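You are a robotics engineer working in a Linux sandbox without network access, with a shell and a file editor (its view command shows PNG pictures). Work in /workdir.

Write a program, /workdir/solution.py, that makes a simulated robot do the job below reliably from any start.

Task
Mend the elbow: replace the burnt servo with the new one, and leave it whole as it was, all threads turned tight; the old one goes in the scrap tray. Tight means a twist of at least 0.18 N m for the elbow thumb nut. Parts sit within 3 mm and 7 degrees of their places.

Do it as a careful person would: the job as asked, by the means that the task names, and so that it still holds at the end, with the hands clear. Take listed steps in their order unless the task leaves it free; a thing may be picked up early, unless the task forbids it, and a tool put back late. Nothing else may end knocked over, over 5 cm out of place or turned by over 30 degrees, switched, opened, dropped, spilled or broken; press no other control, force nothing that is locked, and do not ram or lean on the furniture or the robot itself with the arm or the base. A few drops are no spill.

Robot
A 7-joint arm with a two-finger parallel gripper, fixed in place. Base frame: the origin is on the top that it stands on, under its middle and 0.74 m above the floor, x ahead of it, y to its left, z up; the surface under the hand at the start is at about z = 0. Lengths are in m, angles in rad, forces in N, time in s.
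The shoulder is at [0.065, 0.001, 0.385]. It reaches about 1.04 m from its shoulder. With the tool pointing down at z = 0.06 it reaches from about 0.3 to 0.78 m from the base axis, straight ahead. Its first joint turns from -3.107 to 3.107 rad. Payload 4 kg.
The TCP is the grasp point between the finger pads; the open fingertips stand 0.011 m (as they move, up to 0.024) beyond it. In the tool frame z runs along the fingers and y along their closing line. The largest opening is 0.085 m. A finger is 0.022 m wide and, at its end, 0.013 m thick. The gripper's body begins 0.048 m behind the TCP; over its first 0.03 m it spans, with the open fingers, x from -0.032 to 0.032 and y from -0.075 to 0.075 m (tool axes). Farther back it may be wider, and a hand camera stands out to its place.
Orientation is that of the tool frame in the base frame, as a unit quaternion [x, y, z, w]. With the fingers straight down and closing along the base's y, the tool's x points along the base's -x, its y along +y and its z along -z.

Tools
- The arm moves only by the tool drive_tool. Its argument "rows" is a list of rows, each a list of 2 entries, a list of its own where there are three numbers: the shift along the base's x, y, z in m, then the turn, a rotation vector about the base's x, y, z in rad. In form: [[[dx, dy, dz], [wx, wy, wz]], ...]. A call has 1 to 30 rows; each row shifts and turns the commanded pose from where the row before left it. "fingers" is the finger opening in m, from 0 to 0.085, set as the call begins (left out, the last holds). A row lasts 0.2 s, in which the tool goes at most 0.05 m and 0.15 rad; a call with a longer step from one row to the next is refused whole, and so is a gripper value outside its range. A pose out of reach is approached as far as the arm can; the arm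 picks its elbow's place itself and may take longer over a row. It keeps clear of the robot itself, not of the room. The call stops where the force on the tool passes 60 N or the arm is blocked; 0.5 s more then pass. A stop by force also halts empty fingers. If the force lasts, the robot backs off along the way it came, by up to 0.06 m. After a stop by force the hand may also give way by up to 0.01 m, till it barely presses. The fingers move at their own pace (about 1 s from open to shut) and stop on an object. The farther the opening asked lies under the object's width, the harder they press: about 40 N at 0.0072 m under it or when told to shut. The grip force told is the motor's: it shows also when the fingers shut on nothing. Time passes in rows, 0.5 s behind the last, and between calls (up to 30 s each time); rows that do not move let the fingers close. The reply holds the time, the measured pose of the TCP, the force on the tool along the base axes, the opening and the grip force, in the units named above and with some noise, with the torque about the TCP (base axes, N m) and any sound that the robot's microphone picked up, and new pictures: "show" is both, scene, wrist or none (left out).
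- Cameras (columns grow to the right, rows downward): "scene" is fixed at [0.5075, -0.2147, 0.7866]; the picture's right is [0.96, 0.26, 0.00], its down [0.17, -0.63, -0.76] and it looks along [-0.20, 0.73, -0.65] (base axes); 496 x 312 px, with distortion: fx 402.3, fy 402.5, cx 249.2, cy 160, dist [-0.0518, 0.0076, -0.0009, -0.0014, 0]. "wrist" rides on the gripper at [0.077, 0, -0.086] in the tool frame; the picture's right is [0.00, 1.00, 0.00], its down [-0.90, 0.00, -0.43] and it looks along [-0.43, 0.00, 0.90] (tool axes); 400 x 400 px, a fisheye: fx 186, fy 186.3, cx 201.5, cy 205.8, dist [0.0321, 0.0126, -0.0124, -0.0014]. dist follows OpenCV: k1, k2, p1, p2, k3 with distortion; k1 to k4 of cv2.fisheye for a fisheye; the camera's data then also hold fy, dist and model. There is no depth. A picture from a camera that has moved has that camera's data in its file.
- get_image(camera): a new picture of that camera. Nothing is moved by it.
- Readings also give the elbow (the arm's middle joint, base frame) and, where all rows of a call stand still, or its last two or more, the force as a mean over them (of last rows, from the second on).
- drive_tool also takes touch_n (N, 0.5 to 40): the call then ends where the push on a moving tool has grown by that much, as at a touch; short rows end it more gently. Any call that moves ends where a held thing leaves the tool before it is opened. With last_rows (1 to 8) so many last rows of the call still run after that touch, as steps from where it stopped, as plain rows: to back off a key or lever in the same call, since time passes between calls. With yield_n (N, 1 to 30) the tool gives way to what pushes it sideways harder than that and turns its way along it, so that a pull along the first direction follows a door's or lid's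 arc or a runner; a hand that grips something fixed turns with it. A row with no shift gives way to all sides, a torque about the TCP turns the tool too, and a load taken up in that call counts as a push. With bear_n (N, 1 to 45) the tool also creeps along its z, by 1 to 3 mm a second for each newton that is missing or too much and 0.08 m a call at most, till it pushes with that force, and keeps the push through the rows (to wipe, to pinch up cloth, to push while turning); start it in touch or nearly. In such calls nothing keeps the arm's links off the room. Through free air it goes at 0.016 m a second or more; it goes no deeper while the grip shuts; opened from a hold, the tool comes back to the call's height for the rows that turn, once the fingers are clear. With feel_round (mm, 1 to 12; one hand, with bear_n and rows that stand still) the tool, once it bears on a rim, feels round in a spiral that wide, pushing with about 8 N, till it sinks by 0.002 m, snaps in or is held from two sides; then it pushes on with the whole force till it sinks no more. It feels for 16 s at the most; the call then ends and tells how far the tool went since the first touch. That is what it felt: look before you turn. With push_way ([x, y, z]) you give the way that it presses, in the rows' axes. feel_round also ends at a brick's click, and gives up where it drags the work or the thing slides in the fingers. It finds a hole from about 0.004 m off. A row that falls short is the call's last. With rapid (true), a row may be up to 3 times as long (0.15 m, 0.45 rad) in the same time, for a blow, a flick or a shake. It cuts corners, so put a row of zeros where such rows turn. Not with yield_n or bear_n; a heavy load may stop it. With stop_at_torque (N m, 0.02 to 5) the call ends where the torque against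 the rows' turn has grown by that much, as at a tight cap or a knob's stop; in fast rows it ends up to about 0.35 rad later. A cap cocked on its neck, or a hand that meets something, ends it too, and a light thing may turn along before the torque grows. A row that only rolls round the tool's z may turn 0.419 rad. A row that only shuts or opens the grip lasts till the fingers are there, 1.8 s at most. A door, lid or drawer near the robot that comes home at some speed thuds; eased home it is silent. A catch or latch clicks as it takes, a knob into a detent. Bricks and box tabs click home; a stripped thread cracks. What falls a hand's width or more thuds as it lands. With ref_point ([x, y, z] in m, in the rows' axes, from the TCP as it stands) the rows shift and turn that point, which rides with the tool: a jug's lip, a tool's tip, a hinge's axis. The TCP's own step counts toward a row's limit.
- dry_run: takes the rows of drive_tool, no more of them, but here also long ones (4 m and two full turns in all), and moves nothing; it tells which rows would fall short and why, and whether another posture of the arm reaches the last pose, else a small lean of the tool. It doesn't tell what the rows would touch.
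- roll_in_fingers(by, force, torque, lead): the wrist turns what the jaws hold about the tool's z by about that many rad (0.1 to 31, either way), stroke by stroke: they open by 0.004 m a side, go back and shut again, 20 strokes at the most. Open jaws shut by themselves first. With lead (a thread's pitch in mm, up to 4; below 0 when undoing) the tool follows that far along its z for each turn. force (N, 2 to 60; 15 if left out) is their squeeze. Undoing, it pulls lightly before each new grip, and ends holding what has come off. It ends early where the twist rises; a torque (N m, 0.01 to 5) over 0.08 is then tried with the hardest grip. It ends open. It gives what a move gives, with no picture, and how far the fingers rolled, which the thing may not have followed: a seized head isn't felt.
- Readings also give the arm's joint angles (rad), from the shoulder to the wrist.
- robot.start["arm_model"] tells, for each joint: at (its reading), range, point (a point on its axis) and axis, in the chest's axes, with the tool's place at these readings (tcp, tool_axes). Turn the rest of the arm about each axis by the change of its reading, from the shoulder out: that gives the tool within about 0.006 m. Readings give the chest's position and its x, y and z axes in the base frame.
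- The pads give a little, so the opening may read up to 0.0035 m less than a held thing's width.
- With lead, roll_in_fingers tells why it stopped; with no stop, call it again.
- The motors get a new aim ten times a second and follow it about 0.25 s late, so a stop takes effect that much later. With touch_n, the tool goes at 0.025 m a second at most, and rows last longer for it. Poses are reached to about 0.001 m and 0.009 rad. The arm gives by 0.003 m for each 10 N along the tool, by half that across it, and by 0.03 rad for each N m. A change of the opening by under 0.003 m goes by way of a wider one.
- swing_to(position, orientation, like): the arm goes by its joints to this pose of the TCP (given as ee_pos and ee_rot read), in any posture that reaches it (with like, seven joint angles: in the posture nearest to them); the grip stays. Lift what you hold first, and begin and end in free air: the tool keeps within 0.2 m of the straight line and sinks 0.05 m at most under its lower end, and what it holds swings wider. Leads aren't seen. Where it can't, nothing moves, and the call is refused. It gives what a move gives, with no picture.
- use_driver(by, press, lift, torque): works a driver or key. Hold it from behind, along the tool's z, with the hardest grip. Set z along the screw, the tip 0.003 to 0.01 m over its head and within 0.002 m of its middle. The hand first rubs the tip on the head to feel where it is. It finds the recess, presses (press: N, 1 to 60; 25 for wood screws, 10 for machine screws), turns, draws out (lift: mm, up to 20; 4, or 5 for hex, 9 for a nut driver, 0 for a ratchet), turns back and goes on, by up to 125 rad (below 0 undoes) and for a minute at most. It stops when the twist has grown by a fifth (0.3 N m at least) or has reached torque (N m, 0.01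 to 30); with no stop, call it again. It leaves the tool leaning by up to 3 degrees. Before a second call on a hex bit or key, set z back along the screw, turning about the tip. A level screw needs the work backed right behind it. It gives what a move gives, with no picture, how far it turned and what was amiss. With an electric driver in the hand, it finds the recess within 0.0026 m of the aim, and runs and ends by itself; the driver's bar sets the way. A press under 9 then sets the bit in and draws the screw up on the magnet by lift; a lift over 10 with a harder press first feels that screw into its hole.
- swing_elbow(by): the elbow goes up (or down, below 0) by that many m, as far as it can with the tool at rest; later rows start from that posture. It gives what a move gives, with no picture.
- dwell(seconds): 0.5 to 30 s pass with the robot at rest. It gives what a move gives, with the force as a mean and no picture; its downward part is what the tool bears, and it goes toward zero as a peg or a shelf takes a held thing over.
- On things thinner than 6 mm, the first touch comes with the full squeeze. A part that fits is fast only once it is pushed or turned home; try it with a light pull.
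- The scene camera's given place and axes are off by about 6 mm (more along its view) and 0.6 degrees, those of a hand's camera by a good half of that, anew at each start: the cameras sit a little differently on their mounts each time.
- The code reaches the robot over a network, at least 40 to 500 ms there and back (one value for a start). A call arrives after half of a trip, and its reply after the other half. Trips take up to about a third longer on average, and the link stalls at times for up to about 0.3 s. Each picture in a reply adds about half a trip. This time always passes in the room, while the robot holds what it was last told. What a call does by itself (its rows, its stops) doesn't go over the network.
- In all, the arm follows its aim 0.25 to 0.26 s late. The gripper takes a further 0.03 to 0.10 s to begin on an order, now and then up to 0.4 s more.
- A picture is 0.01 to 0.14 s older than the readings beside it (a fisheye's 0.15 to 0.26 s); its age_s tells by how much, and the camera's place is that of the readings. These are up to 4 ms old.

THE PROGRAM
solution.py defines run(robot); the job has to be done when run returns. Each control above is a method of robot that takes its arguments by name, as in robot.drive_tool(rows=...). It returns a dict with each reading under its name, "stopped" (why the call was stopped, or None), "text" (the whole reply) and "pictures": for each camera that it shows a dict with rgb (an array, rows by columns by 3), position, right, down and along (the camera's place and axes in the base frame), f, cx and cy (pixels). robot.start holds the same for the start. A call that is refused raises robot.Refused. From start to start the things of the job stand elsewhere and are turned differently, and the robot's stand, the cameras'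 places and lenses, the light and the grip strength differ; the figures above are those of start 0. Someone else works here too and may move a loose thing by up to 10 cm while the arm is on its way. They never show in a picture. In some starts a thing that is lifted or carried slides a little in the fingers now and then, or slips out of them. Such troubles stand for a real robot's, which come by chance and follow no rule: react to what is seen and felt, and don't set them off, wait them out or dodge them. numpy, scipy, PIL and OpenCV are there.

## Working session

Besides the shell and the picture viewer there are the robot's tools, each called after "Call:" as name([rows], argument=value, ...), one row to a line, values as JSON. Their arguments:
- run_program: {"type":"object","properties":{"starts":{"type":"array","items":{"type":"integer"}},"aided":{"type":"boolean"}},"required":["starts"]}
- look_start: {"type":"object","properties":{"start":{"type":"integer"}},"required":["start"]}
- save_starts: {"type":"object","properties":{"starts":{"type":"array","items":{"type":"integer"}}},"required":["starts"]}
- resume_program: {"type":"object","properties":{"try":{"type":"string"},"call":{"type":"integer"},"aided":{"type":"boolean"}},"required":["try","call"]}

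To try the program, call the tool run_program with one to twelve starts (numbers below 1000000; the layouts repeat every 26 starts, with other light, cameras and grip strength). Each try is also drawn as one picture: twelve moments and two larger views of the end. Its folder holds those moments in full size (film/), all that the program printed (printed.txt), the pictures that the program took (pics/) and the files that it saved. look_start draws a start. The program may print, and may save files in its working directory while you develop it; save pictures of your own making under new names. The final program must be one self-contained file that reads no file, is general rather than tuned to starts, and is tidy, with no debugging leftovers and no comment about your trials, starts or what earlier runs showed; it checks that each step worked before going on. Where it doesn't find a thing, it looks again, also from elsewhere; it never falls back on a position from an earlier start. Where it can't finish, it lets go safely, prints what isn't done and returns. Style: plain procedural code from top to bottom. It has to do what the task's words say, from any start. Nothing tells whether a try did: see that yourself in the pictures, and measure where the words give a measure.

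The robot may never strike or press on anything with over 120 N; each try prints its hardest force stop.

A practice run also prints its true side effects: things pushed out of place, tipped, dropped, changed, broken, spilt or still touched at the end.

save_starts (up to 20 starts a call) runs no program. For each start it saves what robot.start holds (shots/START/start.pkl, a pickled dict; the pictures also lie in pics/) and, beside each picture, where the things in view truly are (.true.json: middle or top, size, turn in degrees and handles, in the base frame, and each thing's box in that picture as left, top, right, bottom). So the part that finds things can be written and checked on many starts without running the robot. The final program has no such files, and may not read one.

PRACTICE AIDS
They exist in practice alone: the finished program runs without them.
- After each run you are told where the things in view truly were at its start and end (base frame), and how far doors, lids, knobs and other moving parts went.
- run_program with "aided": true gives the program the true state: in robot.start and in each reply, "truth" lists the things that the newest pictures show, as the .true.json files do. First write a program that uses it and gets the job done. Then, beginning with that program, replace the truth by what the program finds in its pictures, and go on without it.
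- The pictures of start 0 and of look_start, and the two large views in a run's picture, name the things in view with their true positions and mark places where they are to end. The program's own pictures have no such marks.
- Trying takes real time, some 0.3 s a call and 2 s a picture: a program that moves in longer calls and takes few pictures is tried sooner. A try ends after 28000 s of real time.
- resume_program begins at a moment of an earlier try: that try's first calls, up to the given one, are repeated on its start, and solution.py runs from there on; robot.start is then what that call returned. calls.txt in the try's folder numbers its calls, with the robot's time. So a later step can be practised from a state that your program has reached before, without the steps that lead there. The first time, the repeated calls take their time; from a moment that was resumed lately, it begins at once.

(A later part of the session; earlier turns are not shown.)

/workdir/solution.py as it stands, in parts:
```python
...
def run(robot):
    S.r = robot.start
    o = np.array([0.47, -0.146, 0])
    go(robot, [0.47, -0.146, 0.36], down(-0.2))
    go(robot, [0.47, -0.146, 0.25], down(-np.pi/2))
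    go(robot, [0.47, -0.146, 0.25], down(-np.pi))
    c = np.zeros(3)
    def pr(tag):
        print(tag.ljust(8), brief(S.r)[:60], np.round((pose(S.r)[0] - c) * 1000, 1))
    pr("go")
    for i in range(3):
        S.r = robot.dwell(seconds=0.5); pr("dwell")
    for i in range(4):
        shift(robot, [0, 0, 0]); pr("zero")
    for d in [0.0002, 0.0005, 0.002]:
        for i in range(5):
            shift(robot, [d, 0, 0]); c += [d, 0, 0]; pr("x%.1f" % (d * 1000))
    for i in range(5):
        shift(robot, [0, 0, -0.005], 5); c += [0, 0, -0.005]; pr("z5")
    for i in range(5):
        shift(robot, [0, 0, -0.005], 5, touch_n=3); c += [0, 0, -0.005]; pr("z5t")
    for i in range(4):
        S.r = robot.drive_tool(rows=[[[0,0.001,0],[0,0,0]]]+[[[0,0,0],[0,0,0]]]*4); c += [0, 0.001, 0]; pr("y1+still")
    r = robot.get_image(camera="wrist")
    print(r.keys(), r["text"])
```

Call:
run_program(starts=[6])

```text
start 6: the program ran to its end; ended at 50 s after 40 calls; force stops 0; side effects: none; picture: runs/006_start6/film.png
truly, at the start (base frame, m): new servo middle [0.501, -0.275, 0.022], turned 76.0 degrees; forearm link middle [0.535, -0.146, 0.083], turned 0.0 degrees; bearing bridge middle [0.47, -0.146, 0.089], turned 0.0 degrees; elbow thumb nut middle [0.47, -0.196, 0.102], turned 0.0 degrees; elbow thumb nut middle [0.47, -0.096, 0.102], turned 0.0 degrees; burnt servo middle [0.459, -0.146, 0.044], turned 0.0 degrees; scrap top [0.758, -0.041, 0.004], turned -31.0 degrees; elbow leaflet middle [0.452, 0.191, 0.133], turned 4.0 degrees
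truly, at the end (base frame, m): new servo middle [0.501, -0.275, 0.022], turned 76.0 degrees; forearm link middle [0.535, -0.146, 0.083], turned 0.0 degrees; bearing bridge middle [0.47, -0.146, 0.089], turned 0.0 degrees; elbow thumb nut middle [0.47, -0.196, 0.102], turned 0.0 degrees; elbow thumb nut middle [0.47, -0.096, 0.102], turned 0.0 degrees; burnt servo middle [0.459, -0.146, 0.044], turned 0.0 degrees; scrap top [0.758, -0.041, 0.004], turned -31.0 degrees; elbow leaflet middle [0.452, 0.191, 0.133], turned 4.0 degrees; scrap tray middle [0.758, -0.041, 0.018], turned -31.0 degrees
 [ 470.  -146.   248.8]
x0.2     t17.7 p[ 471.2 -146.7  249. ] e[  0.11  -0.11 180.  ] F[-0.6 [ 470.4 -146.7  249. ]
x0.2     t18.5 p[ 471.2 -146.6  248.9] e[  0.11  -0.11 180.  ] F[-0.3 [ 470.2 -146.6  248.9]
x0.5     t19.4 p[ 471.9 -146.1  248.7] e[   0.11   -0.11 -179.89] F[0 [ 470.4 -146.1  248.7]
x0.5     t20.2 p[ 472.6 -146.8  248.7] e[  0.11  -0.11 180.  ] F[0.0, [ 470.6 -146.8  248.7]
x0.5     t21.0 p[ 472.5 -146.7  248.7] e[  0.11  -0.11 180.  ] F[0.0, [ 470.  -146.7  248.7]
x0.5     t22.0 p[ 472.6 -146.7  248.7] e[  0.11  -0.11 180.  ] F[0.2, [ 469.6 -146.7  248.7]
x0.5     t22.9 p[ 474.1 -145.8  248.8] e[   0.11   -0.11 -179.89] F[- [ 470.6 -145.8  248.8]
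x2.0     t23.8 p[ 476.7 -146.   247.9] e[  0.11  -0.11 180.  ] F[0.3, [ 471.2 -146.   247.9]
x2.0     t24.6 p[ 478.5 -146.   248.3] e[  0.11  -0.11 180.  ] F[0.0, [ 471.  -146.   248.3]
x2.0     t25.4 p[ 480.  -145.8  247.9] e[  0.11  -0.11 180.  ] F[0.0, [ 470.5 -145.8  247.9]
x2.0     t26.2 p[ 482.7 -146.2  249. ] e[  0.11  -0.11 180.  ] F[-0.5 [ 471.2 -146.2  249. ]
x2.0     t27.1 p[ 484.5 -146.1  249. ] e[  0.11  -0.11 180.  ] F[0.4, [ 471.  -146.1  249. ]
z5       t28.7 p[ 484.1 -146.4  243.6] e[  0.11  -0.11 180.  ] F[-0.1 [ 470.6 -146.4  248.6]
z5       t30.3 p[ 484.1 -145.8  239. ] e[  0.11  -0.11 180.  ] F[0.0, [ 470.6 -145.8  249. ]
z5       t32.0 p[ 483.7 -146.4  232.7] e[  0.11  -0.11 180.  ] F[-0.2 [ 470.2 -146.4  247.7]
z5       t33.6 p[ 483.1 -146.1  228.1] e[  0.11  -0.11 180.  ] F[-0.1 [ 469.6 -146.1  248.1]
z5       t35.2 p[ 483.2 -146.2  223. ] e[  0.11  -0.11 180.  ] F[-0.4 [ 469.7 -146.2  248. ]
z5t      t36.9 p[ 483.8 -146.2  219.1] e[  0.11  -0.11 180.  ] F[-0.7 [ 470.3 -146.2  249.1]
z5t      t38.5 p[ 484.3 -146.9  213. ] e[  0.11  -0.11 180.  ] F[-0.1 [ 470.8 -146.9  248. ]
z5t      t40.1 p[ 482.9 -146.8  208.4] e[  0.11  -0.11 180.  ] F[-0.3 [ 469.4 -146.8  248.4]
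z5t      t41.7 p[ 483.2 -146.6  203.4] e[  0.11  -0.11 180.  ] F[-0.2 [ 469.7 -146.6  248.4]
z5t      t43.4 p[ 483.1 -146.2  198.2] e[  0.11  -0.11 180.  ] F[0.2, [ 469.6 -146.2  248.2]
y1+still t45.0 p[ 483.9 -145.2  198.4] e[  0.11  -0.11 180.  ] F[-0.1 [ 470.4 -146.2  248.4]
y1+still t46.6 p[ 483.  -144.8  198.1] e[  0.11  -0.11 180.  ] F[0.1, [ 469.5 -146.8  248.1]
y1+still t48.3 p[ 483.6 -144.   198. ] e[  0.11  -0.11 180.  ] F[0.2, [ 470.1 -147.   248. ]
y1+still t49.9 p[ 483.8 -142.6  199.1] e[  0.11  -0.11 180.  ] F[0.5, [ 470.3 -146.6  249.1]
dict_keys(['stopped', 'text', 'taken', 'pictures']) taken
```

```bash
cd /workdir; cat runs/006_start6/printed.txt
```

```text
go       t7.7 p[ 470.1 -146.5  248.9] e[  0.11  -0.11 179.89] F[0.5,  [ 470.1 -146.5  248.9]
dwell    t8.8 p[ 470.  -146.7  249.1] e[  0.11  -0.11 180.  ] F[-0.3, [ 470.  -146.7  249.1]
dwell    t9.9 p[ 470.  -146.7  249.1] e[  0.11  -0.11 180.  ] F[0.5,  [ 470.  -146.7  249.1]
dwell    t11.0 p[ 470.  -146.7  249.1] e[  0.11  -0.11 180.  ] F[0.2, [ 470.  -146.7  249.1]
zero     t11.8 p[ 470.  -146.7  249.1] e[  0.11  -0.11 180.  ] F[0.9, [ 470.  -146.7  249.1]
zero     t12.7 p[ 469.9 -146.7  249.1] e[  0.11  -0.11 180.  ] F[0.1, [ 469.9 -146.7  249.1]
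zero     t13.5 p[ 470.  -146.7  249.1] e[  0.11  -0.11 180.  ] F[0.0, [ 470.  -146.7  249.1]
zero     t14.3 p[ 469.9 -146.7  249.1] e[  0.11  -0.11 180.  ] F[0.2, [ 469.9 -146.7  249.1]
x0.2     t15.2 p[ 470.  -146.7  249.1] e[  0.11  -0.11 180.  ] F[0.6, [ 469.8 -146.7  249.1]
x0.2     t16.0 p[ 470.7 -145.9  248.9] e[   0.11   -0.11 -179.89] F[0 [ 470.3 -145.9  248.9]
x0.2     t16.9 p[ 470.6 -146.   248.8] e[  0.11  -0.11 180.  ] F[0.3, [ 470.  -146.   248.8]
x0.2     t17.7 p[ 471.2 -146.7  249. ] e[  0.11  -0.11 180.  ] F[-0.6 [ 470.4 -146.7  249. ]
x0.2     t18.5 p[ 471.2 -146.6  248.9] e[  0.11  -0.11 180.  ] F[-0.3 [ 470.2 -146.6  248.9]
x0.5     t19.4 p[ 471.9 -146.1  248.7] e[   0.11   -0.11 -179.89] F[0 [ 470.4 -146.1  248.7]
x0.5     t20.2 p[ 472.6 -146.8  248.7] e[  0.11  -0.11 180.  ] F[0.0, [ 470.6 -146.8  248.7]
x0.5     t21.0 p[ 472.5 -146.7  248.7] e[  0.11  -0.11 180.  ] F[0.0, [ 470.  -146.7  248.7]
x0.5     t22.0 p[ 472.6 -146.7  248.7] e[  0.11  -0.11 180.  ] F[0.2, [ 469.6 -146.7  248.7]
x0.5     t22.9 p[ 474.1 -145.8  248.8] e[   0.11   -0.11 -179.89] F[- [ 470.6 -145.8  248.8]
x2.0     t23.8 p[ 476.7 -146.   247.9] e[  0.11  -0.11 180.  ] F[0.3, [ 471.2 -146.   247.9]
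x2.0     t24.6 p[ 478.5 -146.   248.3] e[  0.11  -0.11 180.  ] F[0.0, [ 471.  -146.   248.3]
x2.0     t25.4 p[ 480.  -145.8  247.9] e[  0.11  -0.11 180.  ] F[0.0, [ 470.5 -145.8  247.9]
x2.0     t26.2 p[ 482.7 -146.2  249. ] e[  0.11  -0.11 180.  ] F[-0.5 [ 471.2 -146.2  249. ]
x2.0     t27.1 p[ 484.5 -146.1  249. ] e[  0.11  -0.11 180.  ] F[0.4, [ 471.  -146.1  249. ]
z5       t28.7 p[ 484.1 -146.4  243.6] e[  0.11  -0.11 180.  ] F[-0.1 [ 470.6 -146.4  248.6]
z5       t30.3 p[ 484.1 -145.8  239. ] e[  0.11  -0.11 180.  ] F[0.0, [ 470.6 -145.8  249. ]
z5       t32.0 p[ 483.7 -146.4  232.7] e[  0.11  -0.11 180.  ] F[-0.2 [ 470.2 -146.4  247.7]
z5       t33.6 p[ 483.1 -146.1  228.1] e[  0.11  -0.11 180.  ] F[-0.1 [ 469.6 -146.1  248.1]
z5       t35.2 p[ 483.2 -146.2  223. ] e[  0.11  -0.11 180.  ] F[-0.4 [ 469.7 -146.2  248. ]
z5t      t36.9 p[ 483.8 -146.2  219.1] e[  0.11  -0.11 180.  ] F[-0.7 [ 470.3 -146.2  249.1]
z5t      t38.5 p[ 484.3 -146.9  213. ] e[  0.11  -0.11 180.  ] F[-0.1 [ 470.8 -146.9  248. ]
z5t      t40.1 p[ 482.9 -146.8  208.4] e[  0.11  -0.11 180.  ] F[-0.3 [ 469.4 -146.8  248.4]
z5t      t41.7 p[ 483.2 -146.6  203.4] e[  0.11  -0.11 180.  ] F[-0.2 [ 469.7 -146.6  248.4]
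z5t      t43.4 p[ 483.1 -146.2  198.2] e[  0.11  -0.11 180.  ] F[0.2, [ 469.6 -146.2  248.2]
y1+still t45.0 p[ 483.9 -145.2  198.4] e[  0.11  -0.11 180.  ] F[-0.1 [ 470.4 -146.2  248.4]
y1+still t46.6 p[ 483.  -144.8  198.1] e[  0.11  -0.11 180.  ] F[0.1, [ 469.5 -146.8  248.1]
y1+still t48.3 p[ 483.6 -144.   198. ] e[  0.11  -0.11 180.  ] F[0.2, [ 470.1 -147.   248. ]
y1+still t49.9 p[ 483.8 -142.6  199.1] e[  0.11  -0.11 180.  ] F[0.5, [ 470.3 -146.6  249.1]
dict_keys(['stopped', 'text', 'taken', 'pictures']) taken
```

```bash
cd /workdir; cat > dev/base.py <<'EOF'
import numpy as np, cv2, pickle, time
np.set_printoptions(suppress=True, linewidth=200)
from scipy.spatial.transform import Rotation as Rot

def pose(r):
    return np.array(r["ee_pos"], float), Rot.from_quat(r["ee_rot"])

def down(yaw):
    return Rot.from_euler("z", yaw) * Rot.from_quat([0, 1, 0, 0])

class S: pass

def sync(r):
    S.r = r
    S.p, S.R = pose(r)
    return r

def go(robot, p, R=None, step=0.045, **kw):
    R = S.R if R is None else R
    p = np.asarray(p, float)
    d = p - S.p
    w = (R * S.R.inv()).as_rotvec()
    n = max(1, int(np.ceil(max(np.linalg.norm(d) / step, np.linalg.norm(w) / 0.14))))
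    rows = [[(d / n).tolist(), (w / n).tolist()]] * n
    while rows:
        S.r = robot.drive_tool(rows=rows[:30], **kw)
        rows = rows[30:]
        if S.r["stopped"]:
            return sync(S.r)
    S.p, S.R = p, R
    return S.r

def snap(robot, name, cam="wrist"):
    S.r = robot.drive_tool(rows=[[[0, 0, 0], [0, 0, 0]]], show=cam)
    pickle.dump(S.r, open(name + ".pkl", "wb"))
    return S.r

def brief(r):
    p, R = pose(r)
    e = (R * Rot.from_quat([0, 1, 0, 0]).inv()).as_euler("xyz", degrees=True)
    return "t%.0f p%s e%s F%s T%s w%.1f g%.0f %s" % (r["t"], np.round(p * 1000, 1), np.round(e, 1), r["contact_force"], r["wrist_torque"], r["gripper_width"] * 1000, r["grip_force"], (r["stopped"] or "")[:60])

def extra(r):
    skip = ("t:", "ee_", "contact_f", "wrist_t", "gripper_w", "grip_f", "joint a", "elbow:", "chest", "joints allow", "stopped", "stops so")
    return " | ".join(l for l in r["text"].split("\n") if not l.startswith(skip))

def grip(robot, w):
    S.r = robot.drive_tool(rows=[[[0, 0, 0], [0, 0, 0]]], fingers=w)
    return S.r

def tr(r, name):
    return [(t.get("centre"), t["yaw"], t.get("tilt")) for t in r.get("truth", []) if name in t["name"]]
EOF
cat dev/base.py > solution.py; cat >> solution.py <<'EOF'

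def run(robot):
    sync(robot.start)
    o = np.array([0.47, -0.146, 0])
    go(robot, [0.47, -0.146, 0.36], down(-0.2))
    go(robot, [0.47, -0.146, 0.25], down(-np.pi/2))
    k = 0
    for yaw, dx, dy, z in [(-90, 0, 0, .2), (-90, 0, -0.05, .14), (-135, 0, 0, .15), (-180, -0.04, 0, .14), (-180, 0, 0, .2), (-225, 0,0,.15), (-270, 0, 0.05, .14), (-270, 0, 0, .2)]:
        go(robot, o + [dx, dy, z], down(np.radians(yaw)))
        r = snap(robot, f"b{k}"); k += 1
    R = down(-1.5 * np.pi)
    go(robot, [0.33, -0.27, 0.2], R)
    for w in [0.085, 0.06, 0.045, 0.036, 0.028, 0.02, 0.0]:
        grip(robot, w)
        go(robot, np.array([0.33, -0.27, 0.03]), R)
        go(robot, np.array([0.33, -0.27, 0.0]), R, step=0.001, touch_n=2)
        print(w, brief(S.r), extra(S.r))
        go(robot, [0.33, -0.27, 0.035], R)
        snap(robot, f"f{int(w*1000)}")
    grip(robot, 0.045)
    go(robot, [0.33, -0.27, 0.18], R)
    R = down(-np.pi)
    go(robot, o + [0, -0.05, 0.18], R)
    go(robot, o + [0, -0.05, 0.14], R)
    go(robot, o + [0, -0.05, 0.120], R)
    snap(robot, "n0")
    grip(robot, 0.024)
    print(brief(S.r))
    snap(robot, "n1")
    for i in range(4):
        sync(robot.roll_in_fingers(by=-12, force=25, torque=0.6, lead=-1))
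        print(brief(S.r), extra(S.r))
        r = snap(robot, f"n{i+2}")
        print(tr(r, "nut"))
        if S.r["gripper_width"] < 0.03: break
EOF
```

```text
(no output)
```

Call:
run_program(starts=[6], aided=true)

```text
start 6: the program ran to its end; ended at 308 s after 70 calls; force stops 0; side effects: el nut0 is still touched; picture: runs/007_start6/film.png
truly, at the start (base frame, m): new servo middle [0.501, -0.275, 0.022], turned 76.0 degrees; forearm link middle [0.535, -0.146, 0.083], turned 0.0 degrees; bearing bridge middle [0.47, -0.146, 0.089], turned 0.0 degrees; elbow thumb nut middle [0.47, -0.196, 0.102], turned 0.0 degrees; elbow thumb nut middle [0.47, -0.096, 0.102], turned 0.0 degrees; burnt servo middle [0.459, -0.146, 0.044], turned 0.0 degrees; scrap top [0.758, -0.041, 0.004], turned -31.0 degrees; elbow leaflet middle [0.452, 0.191, 0.133], turned 4.0 degrees
truly, at the end (base frame, m): new servo middle [0.501, -0.275, 0.022], turned 76.0 degrees; servo horn middle [0.47, -0.146, 0.069], turned 0.0 degrees; forearm link middle [0.535, -0.146, 0.083], turned 0.0 degrees; bearing bridge middle [0.47, -0.146, 0.089], turned 0.0 degrees; elbow thumb nut middle [0.47, -0.195, 0.113], turned -178.0 degrees; elbow thumb nut middle [0.47, -0.096, 0.102], turned 0.0 degrees; burnt servo middle [0.459, -0.146, 0.044], turned 0.0 degrees; scrap top [0.758, -0.041, 0.004], turned -31.0 degrees; scrap tray middle [0.758, -0.041, 0.018], turned -31.0 degrees; elbow leaflet middle [0.452, 0.191, 0.133], turned 4.0 degrees
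0.085 t32 p[ 330.1 -271.1   10.7] e[ 0.  0. 90.] F[-0.8, -0.4, 0.3] T[0.01, 0.0, -0.01] w85.2 g0 stopped in row 22: the force on the tool changed by as much  
0.06 t40 p[ 330.8 -270.3   18.9] e[ 0.  0. 90.] F[0.2, 1.1, 0.3] T[0.02, 0.01, 0.01] w60.3 g0 stopped in row 13: the force on the tool changed by as much  
0.045 t46 p[ 329.4 -269.2   21.8] e[ 0.  0. 90.] F[0.5, 0.6, 0.9] T[-0.01, 0.03, 0.01] w45.3 g0 stopped in row 11: the force on the tool changed by as much  
0.036 t52 p[ 329.6 -270.9   23.1] e[ 0.   0.  90.1] F[1.2, 0.6, 0.5] T[0.01, 0.05, -0.01] w36.4 g0 stopped in row 11: the force on the tool changed by as much  
0.028 t58 p[ 330.  -269.2   23.5] e[ 0.  0. 90.] F[0.8, 0.9, -0.2] T[-0.03, -0.01, 0.0] w28.3 g0 stopped in row 8: the force on the tool changed by as much a 
0.02 t64 p[ 330.7 -270.6   24.1] e[ 0.  0. 90.] F[0.1, -0.7, 0.2] T[0.04, -0.02, 0.0] w20.5 g0 stopped in row 8: the force on the tool changed by as much a 
0.0 t70 p[ 329.6 -269.1   24. ] e[ 0.  -0.2 90. ] F[-1.5, 0.7, 0.8] T[-0.02, 0.02, 0.02] w0.0 g29 stopped in row 8: the force on the tool changed by as much a 
t82 p[ 471.3 -195.8  118.7] e[ -0.    0.3 179.8] F[-0.2, -0.5, -0.1] T[0.0, -0.01, 0.04] w27.8 g15 
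t142 p[ 470.2 -196.   120.9] e[ -0.5   0.2 -32.6] F[0.1, -0.3, -0.1] T[0.01, 0.02, 0.03] w41.3 g0  mean force: [0.01, -0.06, -0.03] | fingers rolled: -12.008 | strokes: 5
[([0.47, -0.196, 0.104], -33.0, 0), ([0.47, -0.096, 0.102], 0.0, 0)]
t212 p[ 469.8 -195.2  122.7] e[ -0.1  -1.  -64.9] F[-0.9, 0.3, -0.3] T[0.01, -0.02, -0.02] w41.3 g0  mean force: [0.1, 0.12, 0.01] | fingers rolled: -12.008 | strokes: 5
[([0.47, -0.196, 0.105], -66.0, 0), ([0.47, -0.096, 0.102], 0.0, 0)]
t284 p[ 469.8 -195.5  125.1] e[  1.1  -1.3 -97.9] F[0.2, 0.1, -0.6] T[0.03, 0.02, -0.01] w41.5 g0  mean force: [-0.11, -0.02, -0.25] | fingers rolled: -12.008 | strokes: 5
[([0.47, -0.196, 0.107], -99.0, 0), ([0.47, -0.096, 0.102], 0.0, 0)]
t307 p[ 470.1 -195.1  130.6] e[-1.2 -1.1  2.4] F[0.8, 0.3, 0.5] T[0.02, 0.03, -0.01] w27.6 g40 it has come off its thread and is still held fingers rolled: -4.887 | strokes: 3
[([0.47, -0.195, 0.113], -178.0, 3), ([0.47, -0.096, 0.102], 0.0, 0)]
```

```bash
cd /workdir; cat dev/base.py > solution.py; cat >> solution.py <<'EOF'

o = np.array([0.47, -0.146, 0])
def put(robot, xy, R, zend, w, name):
    go(robot, [*S.p[:2], 0.19])
    snap(robot, name + "_held")
    go(robot, [*(o[:2] + xy), 0.19], R)
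    go(robot, [*(o[:2] + xy), zend + 0.008], R)
    go(robot, [*(o[:2] + xy), zend - 0.006], R, step=0.001, touch_n=2)
    print("put", name, brief(S.r), extra(S.r))
    grip(robot, w)
    go(robot, [*(o[:2] + xy), 0.07])
    r = snap(robot, name + "_put")
    print(tr(r, name[:3]))
    go(robot, [*(o[:2] + xy), 0.19])

def views(robot, name, z=0.14):
    grip(robot, 0.085)
    for k, (yaw, dx, dy) in enumerate([(-90, 0, -0.04), (-180, -0.04, 0), (-270, 0, 0.04), (-270, 0, -0.02)]):
        go(robot, o + [dx, dy, z], down(np.radians(yaw)))
        snap(robot, f"{name}{k}")

def take(robot, xy, z, R, w, name, wg=0.0):
    go(robot, [*(o[:2] + xy), 0.16], R, fingers=w)
    go(robot, [*(o[:2] + xy), z + 0.015], R, touch_n=4)
    go(robot, [*(o[:2] + xy), z], R, step=0.002, touch_n=4)
    print("at", name, brief(S.r), extra(S.r))
    snap(robot, name + "_pre")
    grip(robot, wg)
    print("grip", name, brief(S.r), extra(S.r))
    snap(robot, name + "_grip")
    for i in range(6):
        go(robot, S.p + [0, 0, 0.003], step=0.001)
        print("   lift", brief(S.r), extra(S.r))

def run(robot):
    sync(robot.start)
    put(robot, [-0.08, -0.12], down(-np.pi), 0.025, 0.045, "nut0")
    R = down(-np.pi)
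    go(robot, o + [0, 0.05, 0.18], R)
    go(robot, o + [0, 0.05, 0.14], R)
    go(robot, o + [0, 0.05, 0.121], R)
    for i in range(4):
        sync(robot.roll_in_fingers(by=-31, force=25, torque=0.6, lead=-1))
        print(brief(S.r), extra(S.r))
        if S.r["gripper_width"] < 0.03: break
    put(robot, [-0.14, -0.12], down(-np.pi), 0.025, 0.045, "nut1")
    views(robot, "v_bridge")
    R = down(-1.5 * np.pi)
    take(robot, [0, 0], 0.110, R, 0.042, "bridge")
    put(robot, [-0.1, 0.145], R, 0.026, 0.042, "bridge")
    views(robot, "v_fore")
    R = down(-np.pi)
    take(robot, [0.045, 0], 0.094, R, 0.05, "forearm")
    put(robot, [0.065, 0.13], R, 0.024, 0.05, "forearm")
    views(robot, "v_horn")
    R = down(-1.5 * np.pi)
    take(robot, [0, 0], 0.085, R, 0.044, "horn")
    put(robot, [-0.2, -0.12], R, 0.026, 0.044, "horn")
    views(robot, "v_servo")
    take(robot, [-0.011, 0], 0.064, R, 0.062, "burnt")
    put(robot, [0.288, 0.105], R, 0.046, 0.062, "burnt")
    views(robot, "v_pocket")
EOF
```

```text
(no output)
```

Call:
resume_program(try="007_start6", call=70, aided=true)

```text
start 6: the program ran to its end; ended at 557 s after 151 calls; force stops 0; side effects: el nut0 on the floor; picture: runs/008_start6/film.png
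truly, at the start (base frame, m): new servo middle [0.501, -0.275, 0.022], turned 76.0 degrees; forearm link middle [0.535, -0.146, 0.083], turned 0.0 degrees; bearing bridge middle [0.47, -0.146, 0.089], turned 0.0 degrees; elbow thumb nut middle [0.47, -0.196, 0.102], turned 0.0 degrees; elbow thumb nut middle [0.47, -0.096, 0.102], turned 0.0 degrees; burnt servo middle [0.459, -0.146, 0.044], turned 0.0 degrees; scrap top [0.758, -0.041, 0.004], turned -31.0 degrees; elbow leaflet middle [0.452, 0.191, 0.133], turned 4.0 degrees
truly, at the end (base frame, m): new servo middle [0.504, -0.276, 0.022], turned 77.0 degrees; forearm link middle [0.535, -0.146, 0.083], turned 0.0 degrees; bearing bridge middle [0.47, -0.146, 0.089], turned 0.0 degrees; elbow thumb nut middle [0.47, -0.096, 0.102], turned 0.0 degrees; burnt servo middle [0.459, -0.146, 0.044], turned 0.0 degrees; scrap top [0.758, -0.041, 0.004], turned -31.0 degrees; elbow leaflet middle [0.452, 0.191, 0.133], turned 4.0 degrees; scrap tray middle [0.758, -0.041, 0.018], turned -31.0 degrees
.8 276.1] e[ -0.3   0.6 -38.1] F[-0.8, 0.2, -1.2] T[0.02, -0.01, 0.0] w0.0 g32  
   lift t423 p[545.4 -24.4 278.6] e[ -0.3   0.6 -38.1] F[0.6, -0.4, 0.2] T[-0.03, -0.01, -0.03] w0.0 g32  
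   lift t424 p[545.9 -24.6 282.1] e[ -0.3   0.6 -38.1] F[-0.2, -0.5, -0.3] T[-0.03, -0.01, 0.02] w0.0 g32  
put forearm t432 p[565.7 104.7 189.1] e[ -0.5   0.3 -38.2] F[0.4, 0.0, -0.6] T[-0.01, 0.0, 0.03] w0.0 g32  
[([0.535, -0.146, 0.083], 0.0, 0)]
at horn t460 p[501.3 -25.7 255.2] e[  -0.4    0.3 -128.4] F[0.2, -0.2, -0.2] T[-0.02, -0.03, -0.01] w44.8 g0  
grip horn t463 p[501.2 -25.8 255.1] e[  -0.4    0.2 -128.4] F[0.0, 0.2, 1.8] T[0.0, 0.03, 0.02] w0.0 g30  mean force: [0.12, 0.08, 0.08]
   lift t465 p[501.  -25.3 258.7] e[  -0.4    0.3 -128.3] F[0.2, -0.4, -0.2] T[0.0, -0.01, 0.02] w0.0 g30  
   lift t466 p[500.4 -26.2 260.5] e[  -0.4    0.2 -128.3] F[0.2, 0.0, 0.7] T[0.03, 0.01, 0.0] w0.0 g29  
   lift t468 p[500.9 -25.7 265.1] e[  -0.4    0.2 -128.4] F[0.1, -0.1, -0.5] T[-0.02, 0.01, -0.03] w0.0 g29  
   lift t469 p[500.1 -26.5 267.9] e[  -0.4    0.2 -128.4] F[-0.1, -0.6, -0.1] T[-0.03, 0.02, 0.06] w0.0 g30  
   lift t471 p[500.8 -25.9 270.8] e[  -0.4    0.2 -128.4] F[0.1, -0.4, -0.4] T[0.02, -0.01, -0.01] w0.0 g30  
   lift t472 p[501.1 -25.9 275.1] e[  -0.4    0.3 -128.4] F[-0.4, 0.0, 0.3] T[-0.01, 0.01, 0.03] w0.0 g30  
put horn t481 p[ 301.4 -146.1  191.2] e[  -0.4    0.2 -128.3] F[0.2, 0.2, -0.2] T[-0.03, -0.01, -0.01] w0.0 g29  
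[]
at burnt t512 p[490.8 -25.6 234.7] e[  -0.6    0.4 -128.1] F[-0.2, 0.1, -0.3] T[-0.02, -0.04, -0.07] w62.0 g0  
grip burnt t515 p[490.8 -25.7 234.9] e[  -0.6    0.4 -128.1] F[0.5, -0.5, -0.1] T[0.02, -0.02, 0.03] w0.0 g32  mean force: [-0.2, 0.09, 0.19]
   lift t517 p[490.3 -26.2 238.6] e[  -0.6    0.4 -128.1] F[-0.5, -0.1, 0.4] T[0.02, 0.01, 0.0] w0.0 g31  
   lift t519 p[490.2 -26.1 241.4] e[  -0.6    0.4 -128.1] F[0.4, -0.9, -0.1] T[-0.02, 0.01, 0.0] w0.0 g30  
   lift t520 p[490.  -26.1 245. ] e[  -0.6    0.4 -128.1] F[0.3, 0.1, 0.5] T[0.03, -0.03, -0.02] w0.0 g30  
   lift t522 p[490.  -26.  246.8] e[  -0.6    0.4 -128.1] F[0.1, -0.2, -0.4] T[0.0, 0.02, -0.01] w0.0 g31  
   lift t523 p[489.6 -26.  250.2] e[  -0.6    0.4 -128.1] F[-0.3, 0.5, 0.2] T[0.03, -0.01, -0.03] w0.0 g31  
   lift t524 p[490.3 -26.4 253.6] e[  -0.6    0.4 -128.1] F[0.3, -0.3, 0.4] T[0.01, -0.01, -0.05] w0.0 g30  
put burnt t534 p[736.2  60.9 212.2] e[  -0.3    0.5 -128. ] F[0.3, 0.3, -0.5] T[0.0, 0.0, 0.01] w0.0 g30  
[([0.459, -0.146, 0.044], 0.0, 0)]
```

```bash
cd /workdir; head -8 runs/008_start6/printed.txt; sed -n 68,76p runs/008_start6/calls.txt; tail -5 runs/007_start6/calls.txt; python3 -c "
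import pickle
r=pickle.load(open('runs/008_start6/nut0_held.pkl','rb')); print(r['text'])"
```

```text
put nut0 t318 p[ 456.5 -207.   148. ] e[ 0.1  0.4 33. ] F[-0.2, 0.2, -0.4] T[-0.02, -0.02, -0.02] w27.6 g40  
[([0.53, 0.117, -0.726], 162.0, 90), ([0.47, -0.096, 0.102], 0.0, 0)]
t330 p[532.7 -34.9 238.7] e[ 0.1  0.4 33. ] F[-0.8, -0.5, -1.5] T[0.0, -0.01, -0.02] w0.2 g32 the jaws are shut, and hold nothing mean force: [-0.12, -0.12, 0.08] | fingers rolled: 0.0 | strokes: 0
put nut1 t338 p[502.9 -64.8 137.5] e[-0.3  0.5 52. ] F[0.2, 0.1, -0.3] T[0.01, 0.0, 0.03] w0.2 g32  
[([0.53, 0.117, -0.726], 162.0, 90), ([0.47, -0.096, 0.102], 0.0, 0)]
at bridge t361 p[501.5 -25.3 278.5] e[  -0.6    0.6 -128.3] F[-0.2, 0.9, 0.6] T[-0.02, 0.01, 0.01] w41.4 g0  
grip bridge t364 p[501.5 -25.4 278.8] e[  -0.5    0.6 -128.3] F[0.0, 0.8, -0.6] T[-0.02, 0.04, 0.04] w0.3 g32  mean force: [0.04, 0.0, 0.04]
   lift t366 p[501.1 -25.4 281.3] e[  -0.5    0.6 -128.3] F[-0.3, -0.4, 1.0] T[-0.02, -0.01, 0.0] w0.3 g32  
68 285.9 s drive_tool
69 307.8 s roll_in_fingers
70 308.5 s drive_tool
71 309.8 s drive_tool
72 310.6 s drive_tool
73 313.1 s drive_tool
74 313.9 s drive_tool
75 318.1 s drive_tool
76 319.3 s drive_tool
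66 212.6 s drive_tool
67 284.2 s roll_in_fingers
68 285.1 s drive_tool
69 306.8 s roll_in_fingers
70 307.6 s drive_tool
t: 310.6
ee_pos: [0.4707, -0.1956, 0.1913]
ee_rot: [-0.022, 1.0, 0.001, -0.004]
contact_force: [-0.2, -0.8, -0.2]
mean force: [0.0, -0.09, 0.19]
wrist_torque: [-0.02, 0.0, 0.0]
gripper_width: 0.0276
grip_force: 39.8
joint angles: [-1.007, 0.834, -0.935, 1.751, 0.794, 0.991, 2.943]
elbow: [0.2188, -0.2664, 0.6726]
joints allow a turn about the tool's z of: [6.283, -0.349]
chest position: [0.0001, 0.0001, 0.3848]
chest axes: [[1.0, 0.0, 0.0], [0.0, 1.0, 0.0], [0.0, 0.0, 1.0]]
```

```bash
cd /workdir; python3 - <<'EOF'
s=open('dev/base.py').read()
a=s.index('def go(');b=s.index('def snap(')
s=s[:a]+'''def wrap(a):
    return (a + np.pi) % (2 * np.pi) - np.pi

def yaw_of(R):
    y = R.apply([0, 1, 0])
    return np.arctan2(-y[0], y[1])

def go(robot, p, R=None, step=0.045, **kw):
    R = S.R if R is None else R
    p = np.asarray(p, float)
    d = p - S.p
    y0, y1 = yaw_of(S.R), yaw_of(R)
    dphi = wrap(np.arctan2(p[1], p[0] - 0.06) - np.arctan2(S.p[1], S.p[0] - 0.06))
    q = S.r["joint angles"][6] - dphi
    dy = wrap(y1 - y0)
    if abs(q + dy) > np.pi: dy = wrap(q + dy) - q
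    t0, t1 = (S.R * down(y0).inv()).as_rotvec(), (R * down(y1).inv()).as_rotvec()
    n = max(1, int(np.ceil(max(np.linalg.norm(d) / step, (abs(dy) + np.linalg.norm(t1 - t0)) / 0.14))))
    Rs = [Rot.from_rotvec(t0 + (t1 - t0) * i / n) * down(y0 + dy * i / n) for i in range(n + 1)]
    rows = [[(d / n).tolist(), (Rs[i + 1] * Rs[i].inv()).as_rotvec().tolist()] for i in range(n)]
    while rows:
        S.r = robot.drive_tool(rows=rows[:30], **kw)
        rows = rows[30:]
        if S.r["stopped"]:
            return sync(S.r)
    S.p, S.R = p, R
    pm, Rm = pose(S.r)
    if "bear_n" not in kw and (np.linalg.norm(pm - p) > 0.01 or (Rm * R.inv()).magnitude() > 0.06):
        raise RuntimeError("fell short: " + S.r["text"])
    return S.r

'''+s[b:]
open('dev/base.py','w').write(s)
t=open('solution.py').read()
t=t[t.index('o = np.array([0.47'):]
t=t.replace('''    for i in range(4):
        sync(robot.roll_in_fingers(by=-31, force=25, torque=0.6, lead=-1))
        print(brief(S.r), extra(S.r))
        if S.r["gripper_width"] < 0.03: break
''','''    z = 0.121
    def roll(a, dz, **kw):
        n = int(np.ceil(abs(a) / 0.41))
        S.r = robot.drive_tool(rows=[[[0, 0, dz / n], [0, 0, a / n]]] * n, **kw)
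        S.p = S.p + [0, 0, dz]; S.R = Rot.from_euler("z", a) * S.R
        print("   roll", round(a, 2), brief(S.r), extra(S.r), S.r["joint angles"][6])
    grip(robot, 0.038)
    roll(-2.6 - S.r["joint angles"][6], 0)
    for i in range(6):
        grip(robot, 0.02)
        roll(5.2, 5.2 / 6.283 * 0.001)
        grip(robot, 0.038)
        roll(-5.2, 0)
    r = snap(robot, "x"); print(tr(r, "nut"))
    for i in range(4):
        sync(robot.roll_in_fingers(by=-31, force=25, torque=0.6, lead=-1))
        print(brief(S.r), extra(S.r))
        if S.r["gripper_width"] < 0.03: break
''').replace("range(6):\n        go(robot, S.p + [0, 0, 0.003]","range(3):\n        go(robot, S.p + [0, 0, 0.004]")
open('solution.py','w').write(s+"\n"+t)
EOF
```

```text
(no output)
```

Call:
resume_program(try="007_start6", call=70, aided=true)

```text
start 6: the program ran to its end; ended at 639 s after 166 calls; force stops 0; side effects: none; picture: runs/009_start6/film.png
truly, at the start (base frame, m): new servo middle [0.501, -0.275, 0.022], turned 76.0 degrees; forearm link middle [0.535, -0.146, 0.083], turned 0.0 degrees; bearing bridge middle [0.47, -0.146, 0.089], turned 0.0 degrees; elbow thumb nut middle [0.47, -0.196, 0.102], turned 0.0 degrees; elbow thumb nut middle [0.47, -0.096, 0.102], turned 0.0 degrees; burnt servo middle [0.459, -0.146, 0.044], turned 0.0 degrees; scrap top [0.758, -0.041, 0.004], turned -31.0 degrees; elbow leaflet middle [0.452, 0.191, 0.133], turned 4.0 degrees
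truly, at the end (base frame, m): new servo middle [0.501, -0.275, 0.022], turned 76.0 degrees; servo horn middle [0.27, -0.265, 0.01], turned 0.0 degrees; forearm link middle [0.556, -0.015, 0.012], turned 0.0 degrees; bearing bridge middle [0.37, -0.001, 0.005], turned 0.0 degrees; elbow thumb nut middle [0.389, -0.265, 0.008], turned -1.0 degrees; elbow thumb nut middle [0.33, -0.266, 0.008], turned -29.0 degrees; burnt servo middle [0.758, -0.04, 0.026], turned 0.0 degrees; scrap top [0.758, -0.041, 0.004], turned -31.0 degrees; scrap tray middle [0.758, -0.041, 0.018], turned -31.0 degrees; elbow leaflet middle [0.452, 0.191, 0.133], turned 4.0 degrees
p[370.3  -1.9  25.3] e[-0.1  0.1 89.8] F[-0.4, 0.5, 0.0] T[-0.03, -0.02, -0.02] w26.0 g40 stopped in row 11: the force on the tool changed by as much  
[([0.37, -0.001, 0.005], 0.0, 0)]
at forearm t511 p[ 515.  -144.5   93.6] e[  0.1   0.1 179.9] F[0.1, -0.3, 0.2] T[0.0, -0.01, 0.0] w49.7 g0  
grip forearm t514 p[ 514.9 -144.6   93.8] e[  0.1   0.2 179.9] F[1.1, -0.4, 0.5] T[-0.02, -0.01, 0.01] w26.1 g40  mean force: [-0.01, 0.24, -0.06]
   lift t516 p[ 514.9 -144.7   97.1] e[  0.2   0.  179.8] F[-0.9, -1.9, -0.8] T[-0.01, 0.0, -0.06] w26.1 g40  
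   lift t518 p[ 514.7 -144.5  101.4] e[  0.1   0.1 179.9] F[0.3, 0.7, -0.4] T[0.0, 0.02, 0.0] w26.1 g39  
   lift t520 p[ 515.5 -145.4  106. ] e[  0.1   0.1 179.9] F[0.4, 0.3, -0.1] T[0.0, 0.04, 0.02] w26.1 g39  
put forearm t527 p[534.9 -15.3  23.8] e[  0.1   0.1 179.9] F[-0.1, 0.5, 0.3] T[-0.01, -0.01, 0.01] w26.1 g40 stopped in row 10: the force on the tool changed by as much  
[([0.556, -0.015, 0.012], 0.0, 0)]
at horn t553 p[ 470.3 -146.6   84.6] e[-0.3  0.  90.1] F[0.0, 0.8, 0.7] T[-0.04, -0.02, 0.01] w43.9 g0  
grip horn t555 p[ 470.4 -146.6   84.8] e[-0.2  0.1 90.1] F[0.2, -0.1, 0.7] T[-0.03, 0.02, 0.01] w28.2 g40  mean force: [0.31, 0.14, 0.1]
   lift t557 p[ 469.8 -147.    89.2] e[-0.2  0.1 90.1] F[-0.6, -0.4, 0.2] T[-0.01, -0.02, -0.03] w28.2 g40  
   lift t559 p[ 469.7 -147.    92.8] e[-0.2  0.1 90.1] F[0.3, -0.3, -0.2] T[-0.02, -0.01, 0.01] w28.2 g40  
   lift t561 p[ 469.8 -147.6   96.5] e[-0.2  0.1 90.1] F[0.5, 0.2, 1.0] T[-0.01, 0.01, 0.03] w28.2 g40  
put horn t569 p[ 270.  -267.1   25.9] e[-0.3  0.  90.1] F[0.9, 0.6, -0.3] T[0.03, -0.01, 0.08] w28.2 g40 stopped in row 10: the force on the tool changed by as much  
[([0.27, -0.265, 0.01], 0.0, 0)]
at burnt t600 p[ 458.5 -146.4   64. ] e[ 0.   0.  89.8] F[-0.1, 0.1, -0.1] T[0.0, 0.01, 0.05] w62.2 g0  
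grip burnt t602 p[ 458.8 -146.3   64.3] e[ 0.   0.  89.8] F[-0.3, 0.2, 0.3] T[0.0, -0.02, 0.0] w45.3 g39  mean force: [-0.04, -0.18, 0.13]
   lift t605 p[ 458.8 -146.5   67.1] e[ 0.   0.  89.8] F[0.0, 0.3, -0.9] T[-0.01, -0.01, -0.02] w45.3 g39  
   lift t606 p[ 459.7 -146.5   70.8] e[ 0.   0.  89.8] F[-0.5, 0.4, -0.1] T[0.01, -0.01, -0.02] w45.3 g40  
   lift t608 p[ 459.4 -146.4   75.9] e[ 0.   0.  89.8] F[0.0, 0.3, -0.6] T[0.0, 0.01, 0.01] w45.3 g39  
put burnt t617 p[758.9 -41.   46. ] e[ 0.   0.  89.8] F[-0.6, -0.1, -0.3] T[0.02, 0.0, -0.02] w45.3 g39 stopped in row 11: the force on the tool changed by as much  
[([0.758, -0.04, 0.026], 0.0, 0)]
```

```bash
cd /workdir; head -20 runs/009_start6/printed.txt | cut -c1-220
```

```text
put nut0 t320 p[ 389.9 -264.9   25.7] e[  -0.1    0.  -179.9] F[0.3, -1.0, 0.9] T[-0.02, -0.03, -0.01] w27.6 g40 stopped in row 10: the force on the tool changed by as much  
[([0.389, -0.265, 0.008], -1.0, 0), ([0.47, -0.096, 0.102], 0.0, 0)]
   roll -2.75 t331 p[469.2 -96.7 121.1] e[ 0.1 -0.2 21.8] F[0.2, -0.2, -0.4] T[-0.01, 0.01, -0.01] w38.5 g0   -1.602
   roll 5.2 t338 p[469.9 -95.6 121.9] e[  0.   -0.1 -39.7] F[1.2, 3.0, -1.2] T[-0.1, 0.03, -0.01] w27.1 g30   1.761
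   roll -5.2 t343 p[468.4 -96.7 121.8] e[ 0.1 -0.  21.6] F[0.2, 0.4, -0.6] T[-0.03, 0.01, 0.0] w37.9 g0   -1.62
   roll 5.2 t349 p[469.3 -95.1 123. ] e[  0.1   0.1 -39.8] F[-1.5, 3.6, -1.2] T[-0.01, 0.0, 0.0] w27.5 g31   1.778
   roll -5.2 t354 p[469.2 -96.7 123.7] e[-0.2 -0.2 21.7] F[-0.2, 0.4, -0.8] T[-0.02, -0.04, 0.0] w38.1 g0   -1.599
   roll 5.2 t360 p[469.2 -95.4 125.6] e[  0.3  -0.  -39.7] F[-0.8, 1.6, -0.3] T[-0.09, 0.07, -0.03] w27.2 g38   1.787
   roll -5.2 t366 p[469.7 -96.  124.6] e[ 0.1 -0.  22. ] F[0.4, 0.3, -0.4] T[0.0, 0.02, 0.04] w38.6 g0   -1.635
   roll 5.2 t372 p[469.7 -95.6 126.5] e[  0.   -0.1 -39.7] F[-0.6, 4.9, 0.6] T[-0.07, 0.02, -0.02] w27.8 g39   1.772
   roll -5.2 t378 p[469.6 -95.8 126.8] e[ 0.  0. 22.] F[-0.1, 0.8, -0.4] T[-0.02, -0.01, -0.05] w38.5 g0   -1.625
   roll 5.2 t384 p[469.7 -95.5 127.6] e[  0.1   0.1 -39.8] F[-0.4, 4.3, -0.1] T[0.06, 0.04, -0.04] w27.6 g39   1.765
   roll -5.2 t390 p[469.1 -96.4 127.8] e[ 0.2 -0.2 21.9] F[0.5, 0.3, -0.6] T[-0.02, 0.01, 0.03] w38.4 g0   -1.632
   roll 5.2 t396 p[469.5 -95.6 129.6] e[  0.1  -0.1 -39.8] F[-2.0, 2.7, -0.8] T[0.04, 0.03, -0.03] w27.7 g39   1.731
   roll -5.2 t402 p[469.4 -96.  128.8] e[-0.  -0.1 22. ] F[-0.5, -0.2, -1.3] T[-0.03, 0.02, -0.01] w38.5 g0   -1.623
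[([0.389, -0.265, 0.008], -1.0, 0), ([0.47, -0.096, 0.107], -7.0, 0)]
t431 p[469.3 -95.5 135.2] e[ -0.2  -0.2 -28.1] F[0.9, -0.3, 0.3] T[0.02, -0.01, -0.03] w27.6 g40 it has come off its thread and is still held fingers rolled: -8.552 | strokes: 3
put nut1 t441 p[ 330.5 -266.2   29.6] e[   0.1   -0.1 -179.7] F[-0.3, -0.5, -0.2] T[0.02, 0.01, -0.01] w27.6 g40 stopped in row 6: the force on the tool changed by as much a 
[([0.389, -0.265, 0.008], -1.0, 0), ([0.33, -0.266, 0.008], -29.0, 0)]
at bridge t466 p[ 470.9 -147.1  108.6] e[-0.2  0.3 89.8] F[0.3, 0.9, 0.0] T[-0.05, -0.03, 0.01] w42.0 g0  
```

```bash
cd /workdir; cat > dev/vis.py <<'EOF'
import numpy as np, cv2, pickle, sys
np.set_printoptions(suppress=True, linewidth=200)
def load(f): return pickle.load(open(f, "rb"))
def wr(f): return load(f)["pictures"]["wrist"]
def sheet(ims, cols, out):
    ims = list(ims)
    while len(ims) % cols: ims.append(ims[0] * 0)
    cv2.imwrite(out, np.vstack([np.hstack(ims[i:i + cols]) for i in range(0, len(ims), cols)])[..., ::-1])
def crop(rgb, x, y, w, h, k):
    return cv2.resize(np.ascontiguousarray(rgb[y:y + h, x:x + w]), None, fx=k, fy=k, interpolation=cv2.INTER_CUBIC)
EOF
python3 -c "
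import sys; sys.path.insert(0,'dev')
from vis import *
d='runs/009_start6/'
sheet([crop(wr(d+f'v_{n}{k}.pkl')['rgb'],110,110,180,180,2.2) for n in ['bridge','fore','horn','servo'] for k in range(4)],4,'pics/t.png')
sheet([crop(wr(d+f'v_pocket{k}.pkl')['rgb'],110,110,180,180,2.2) for k in range(4)]+[crop(wr(d+f'{n}.pkl')['rgb'],110,150,180,180,2.2) for n in ['nut0_held','bridge_held','forearm_held','horn_held','burnt_held','nut0_put','bridge_put','forearm_put','horn_put','burnt_put','horn_pre','burnt_pre']],4,'pics/t2.png')
"
```

```text
(no output)
```

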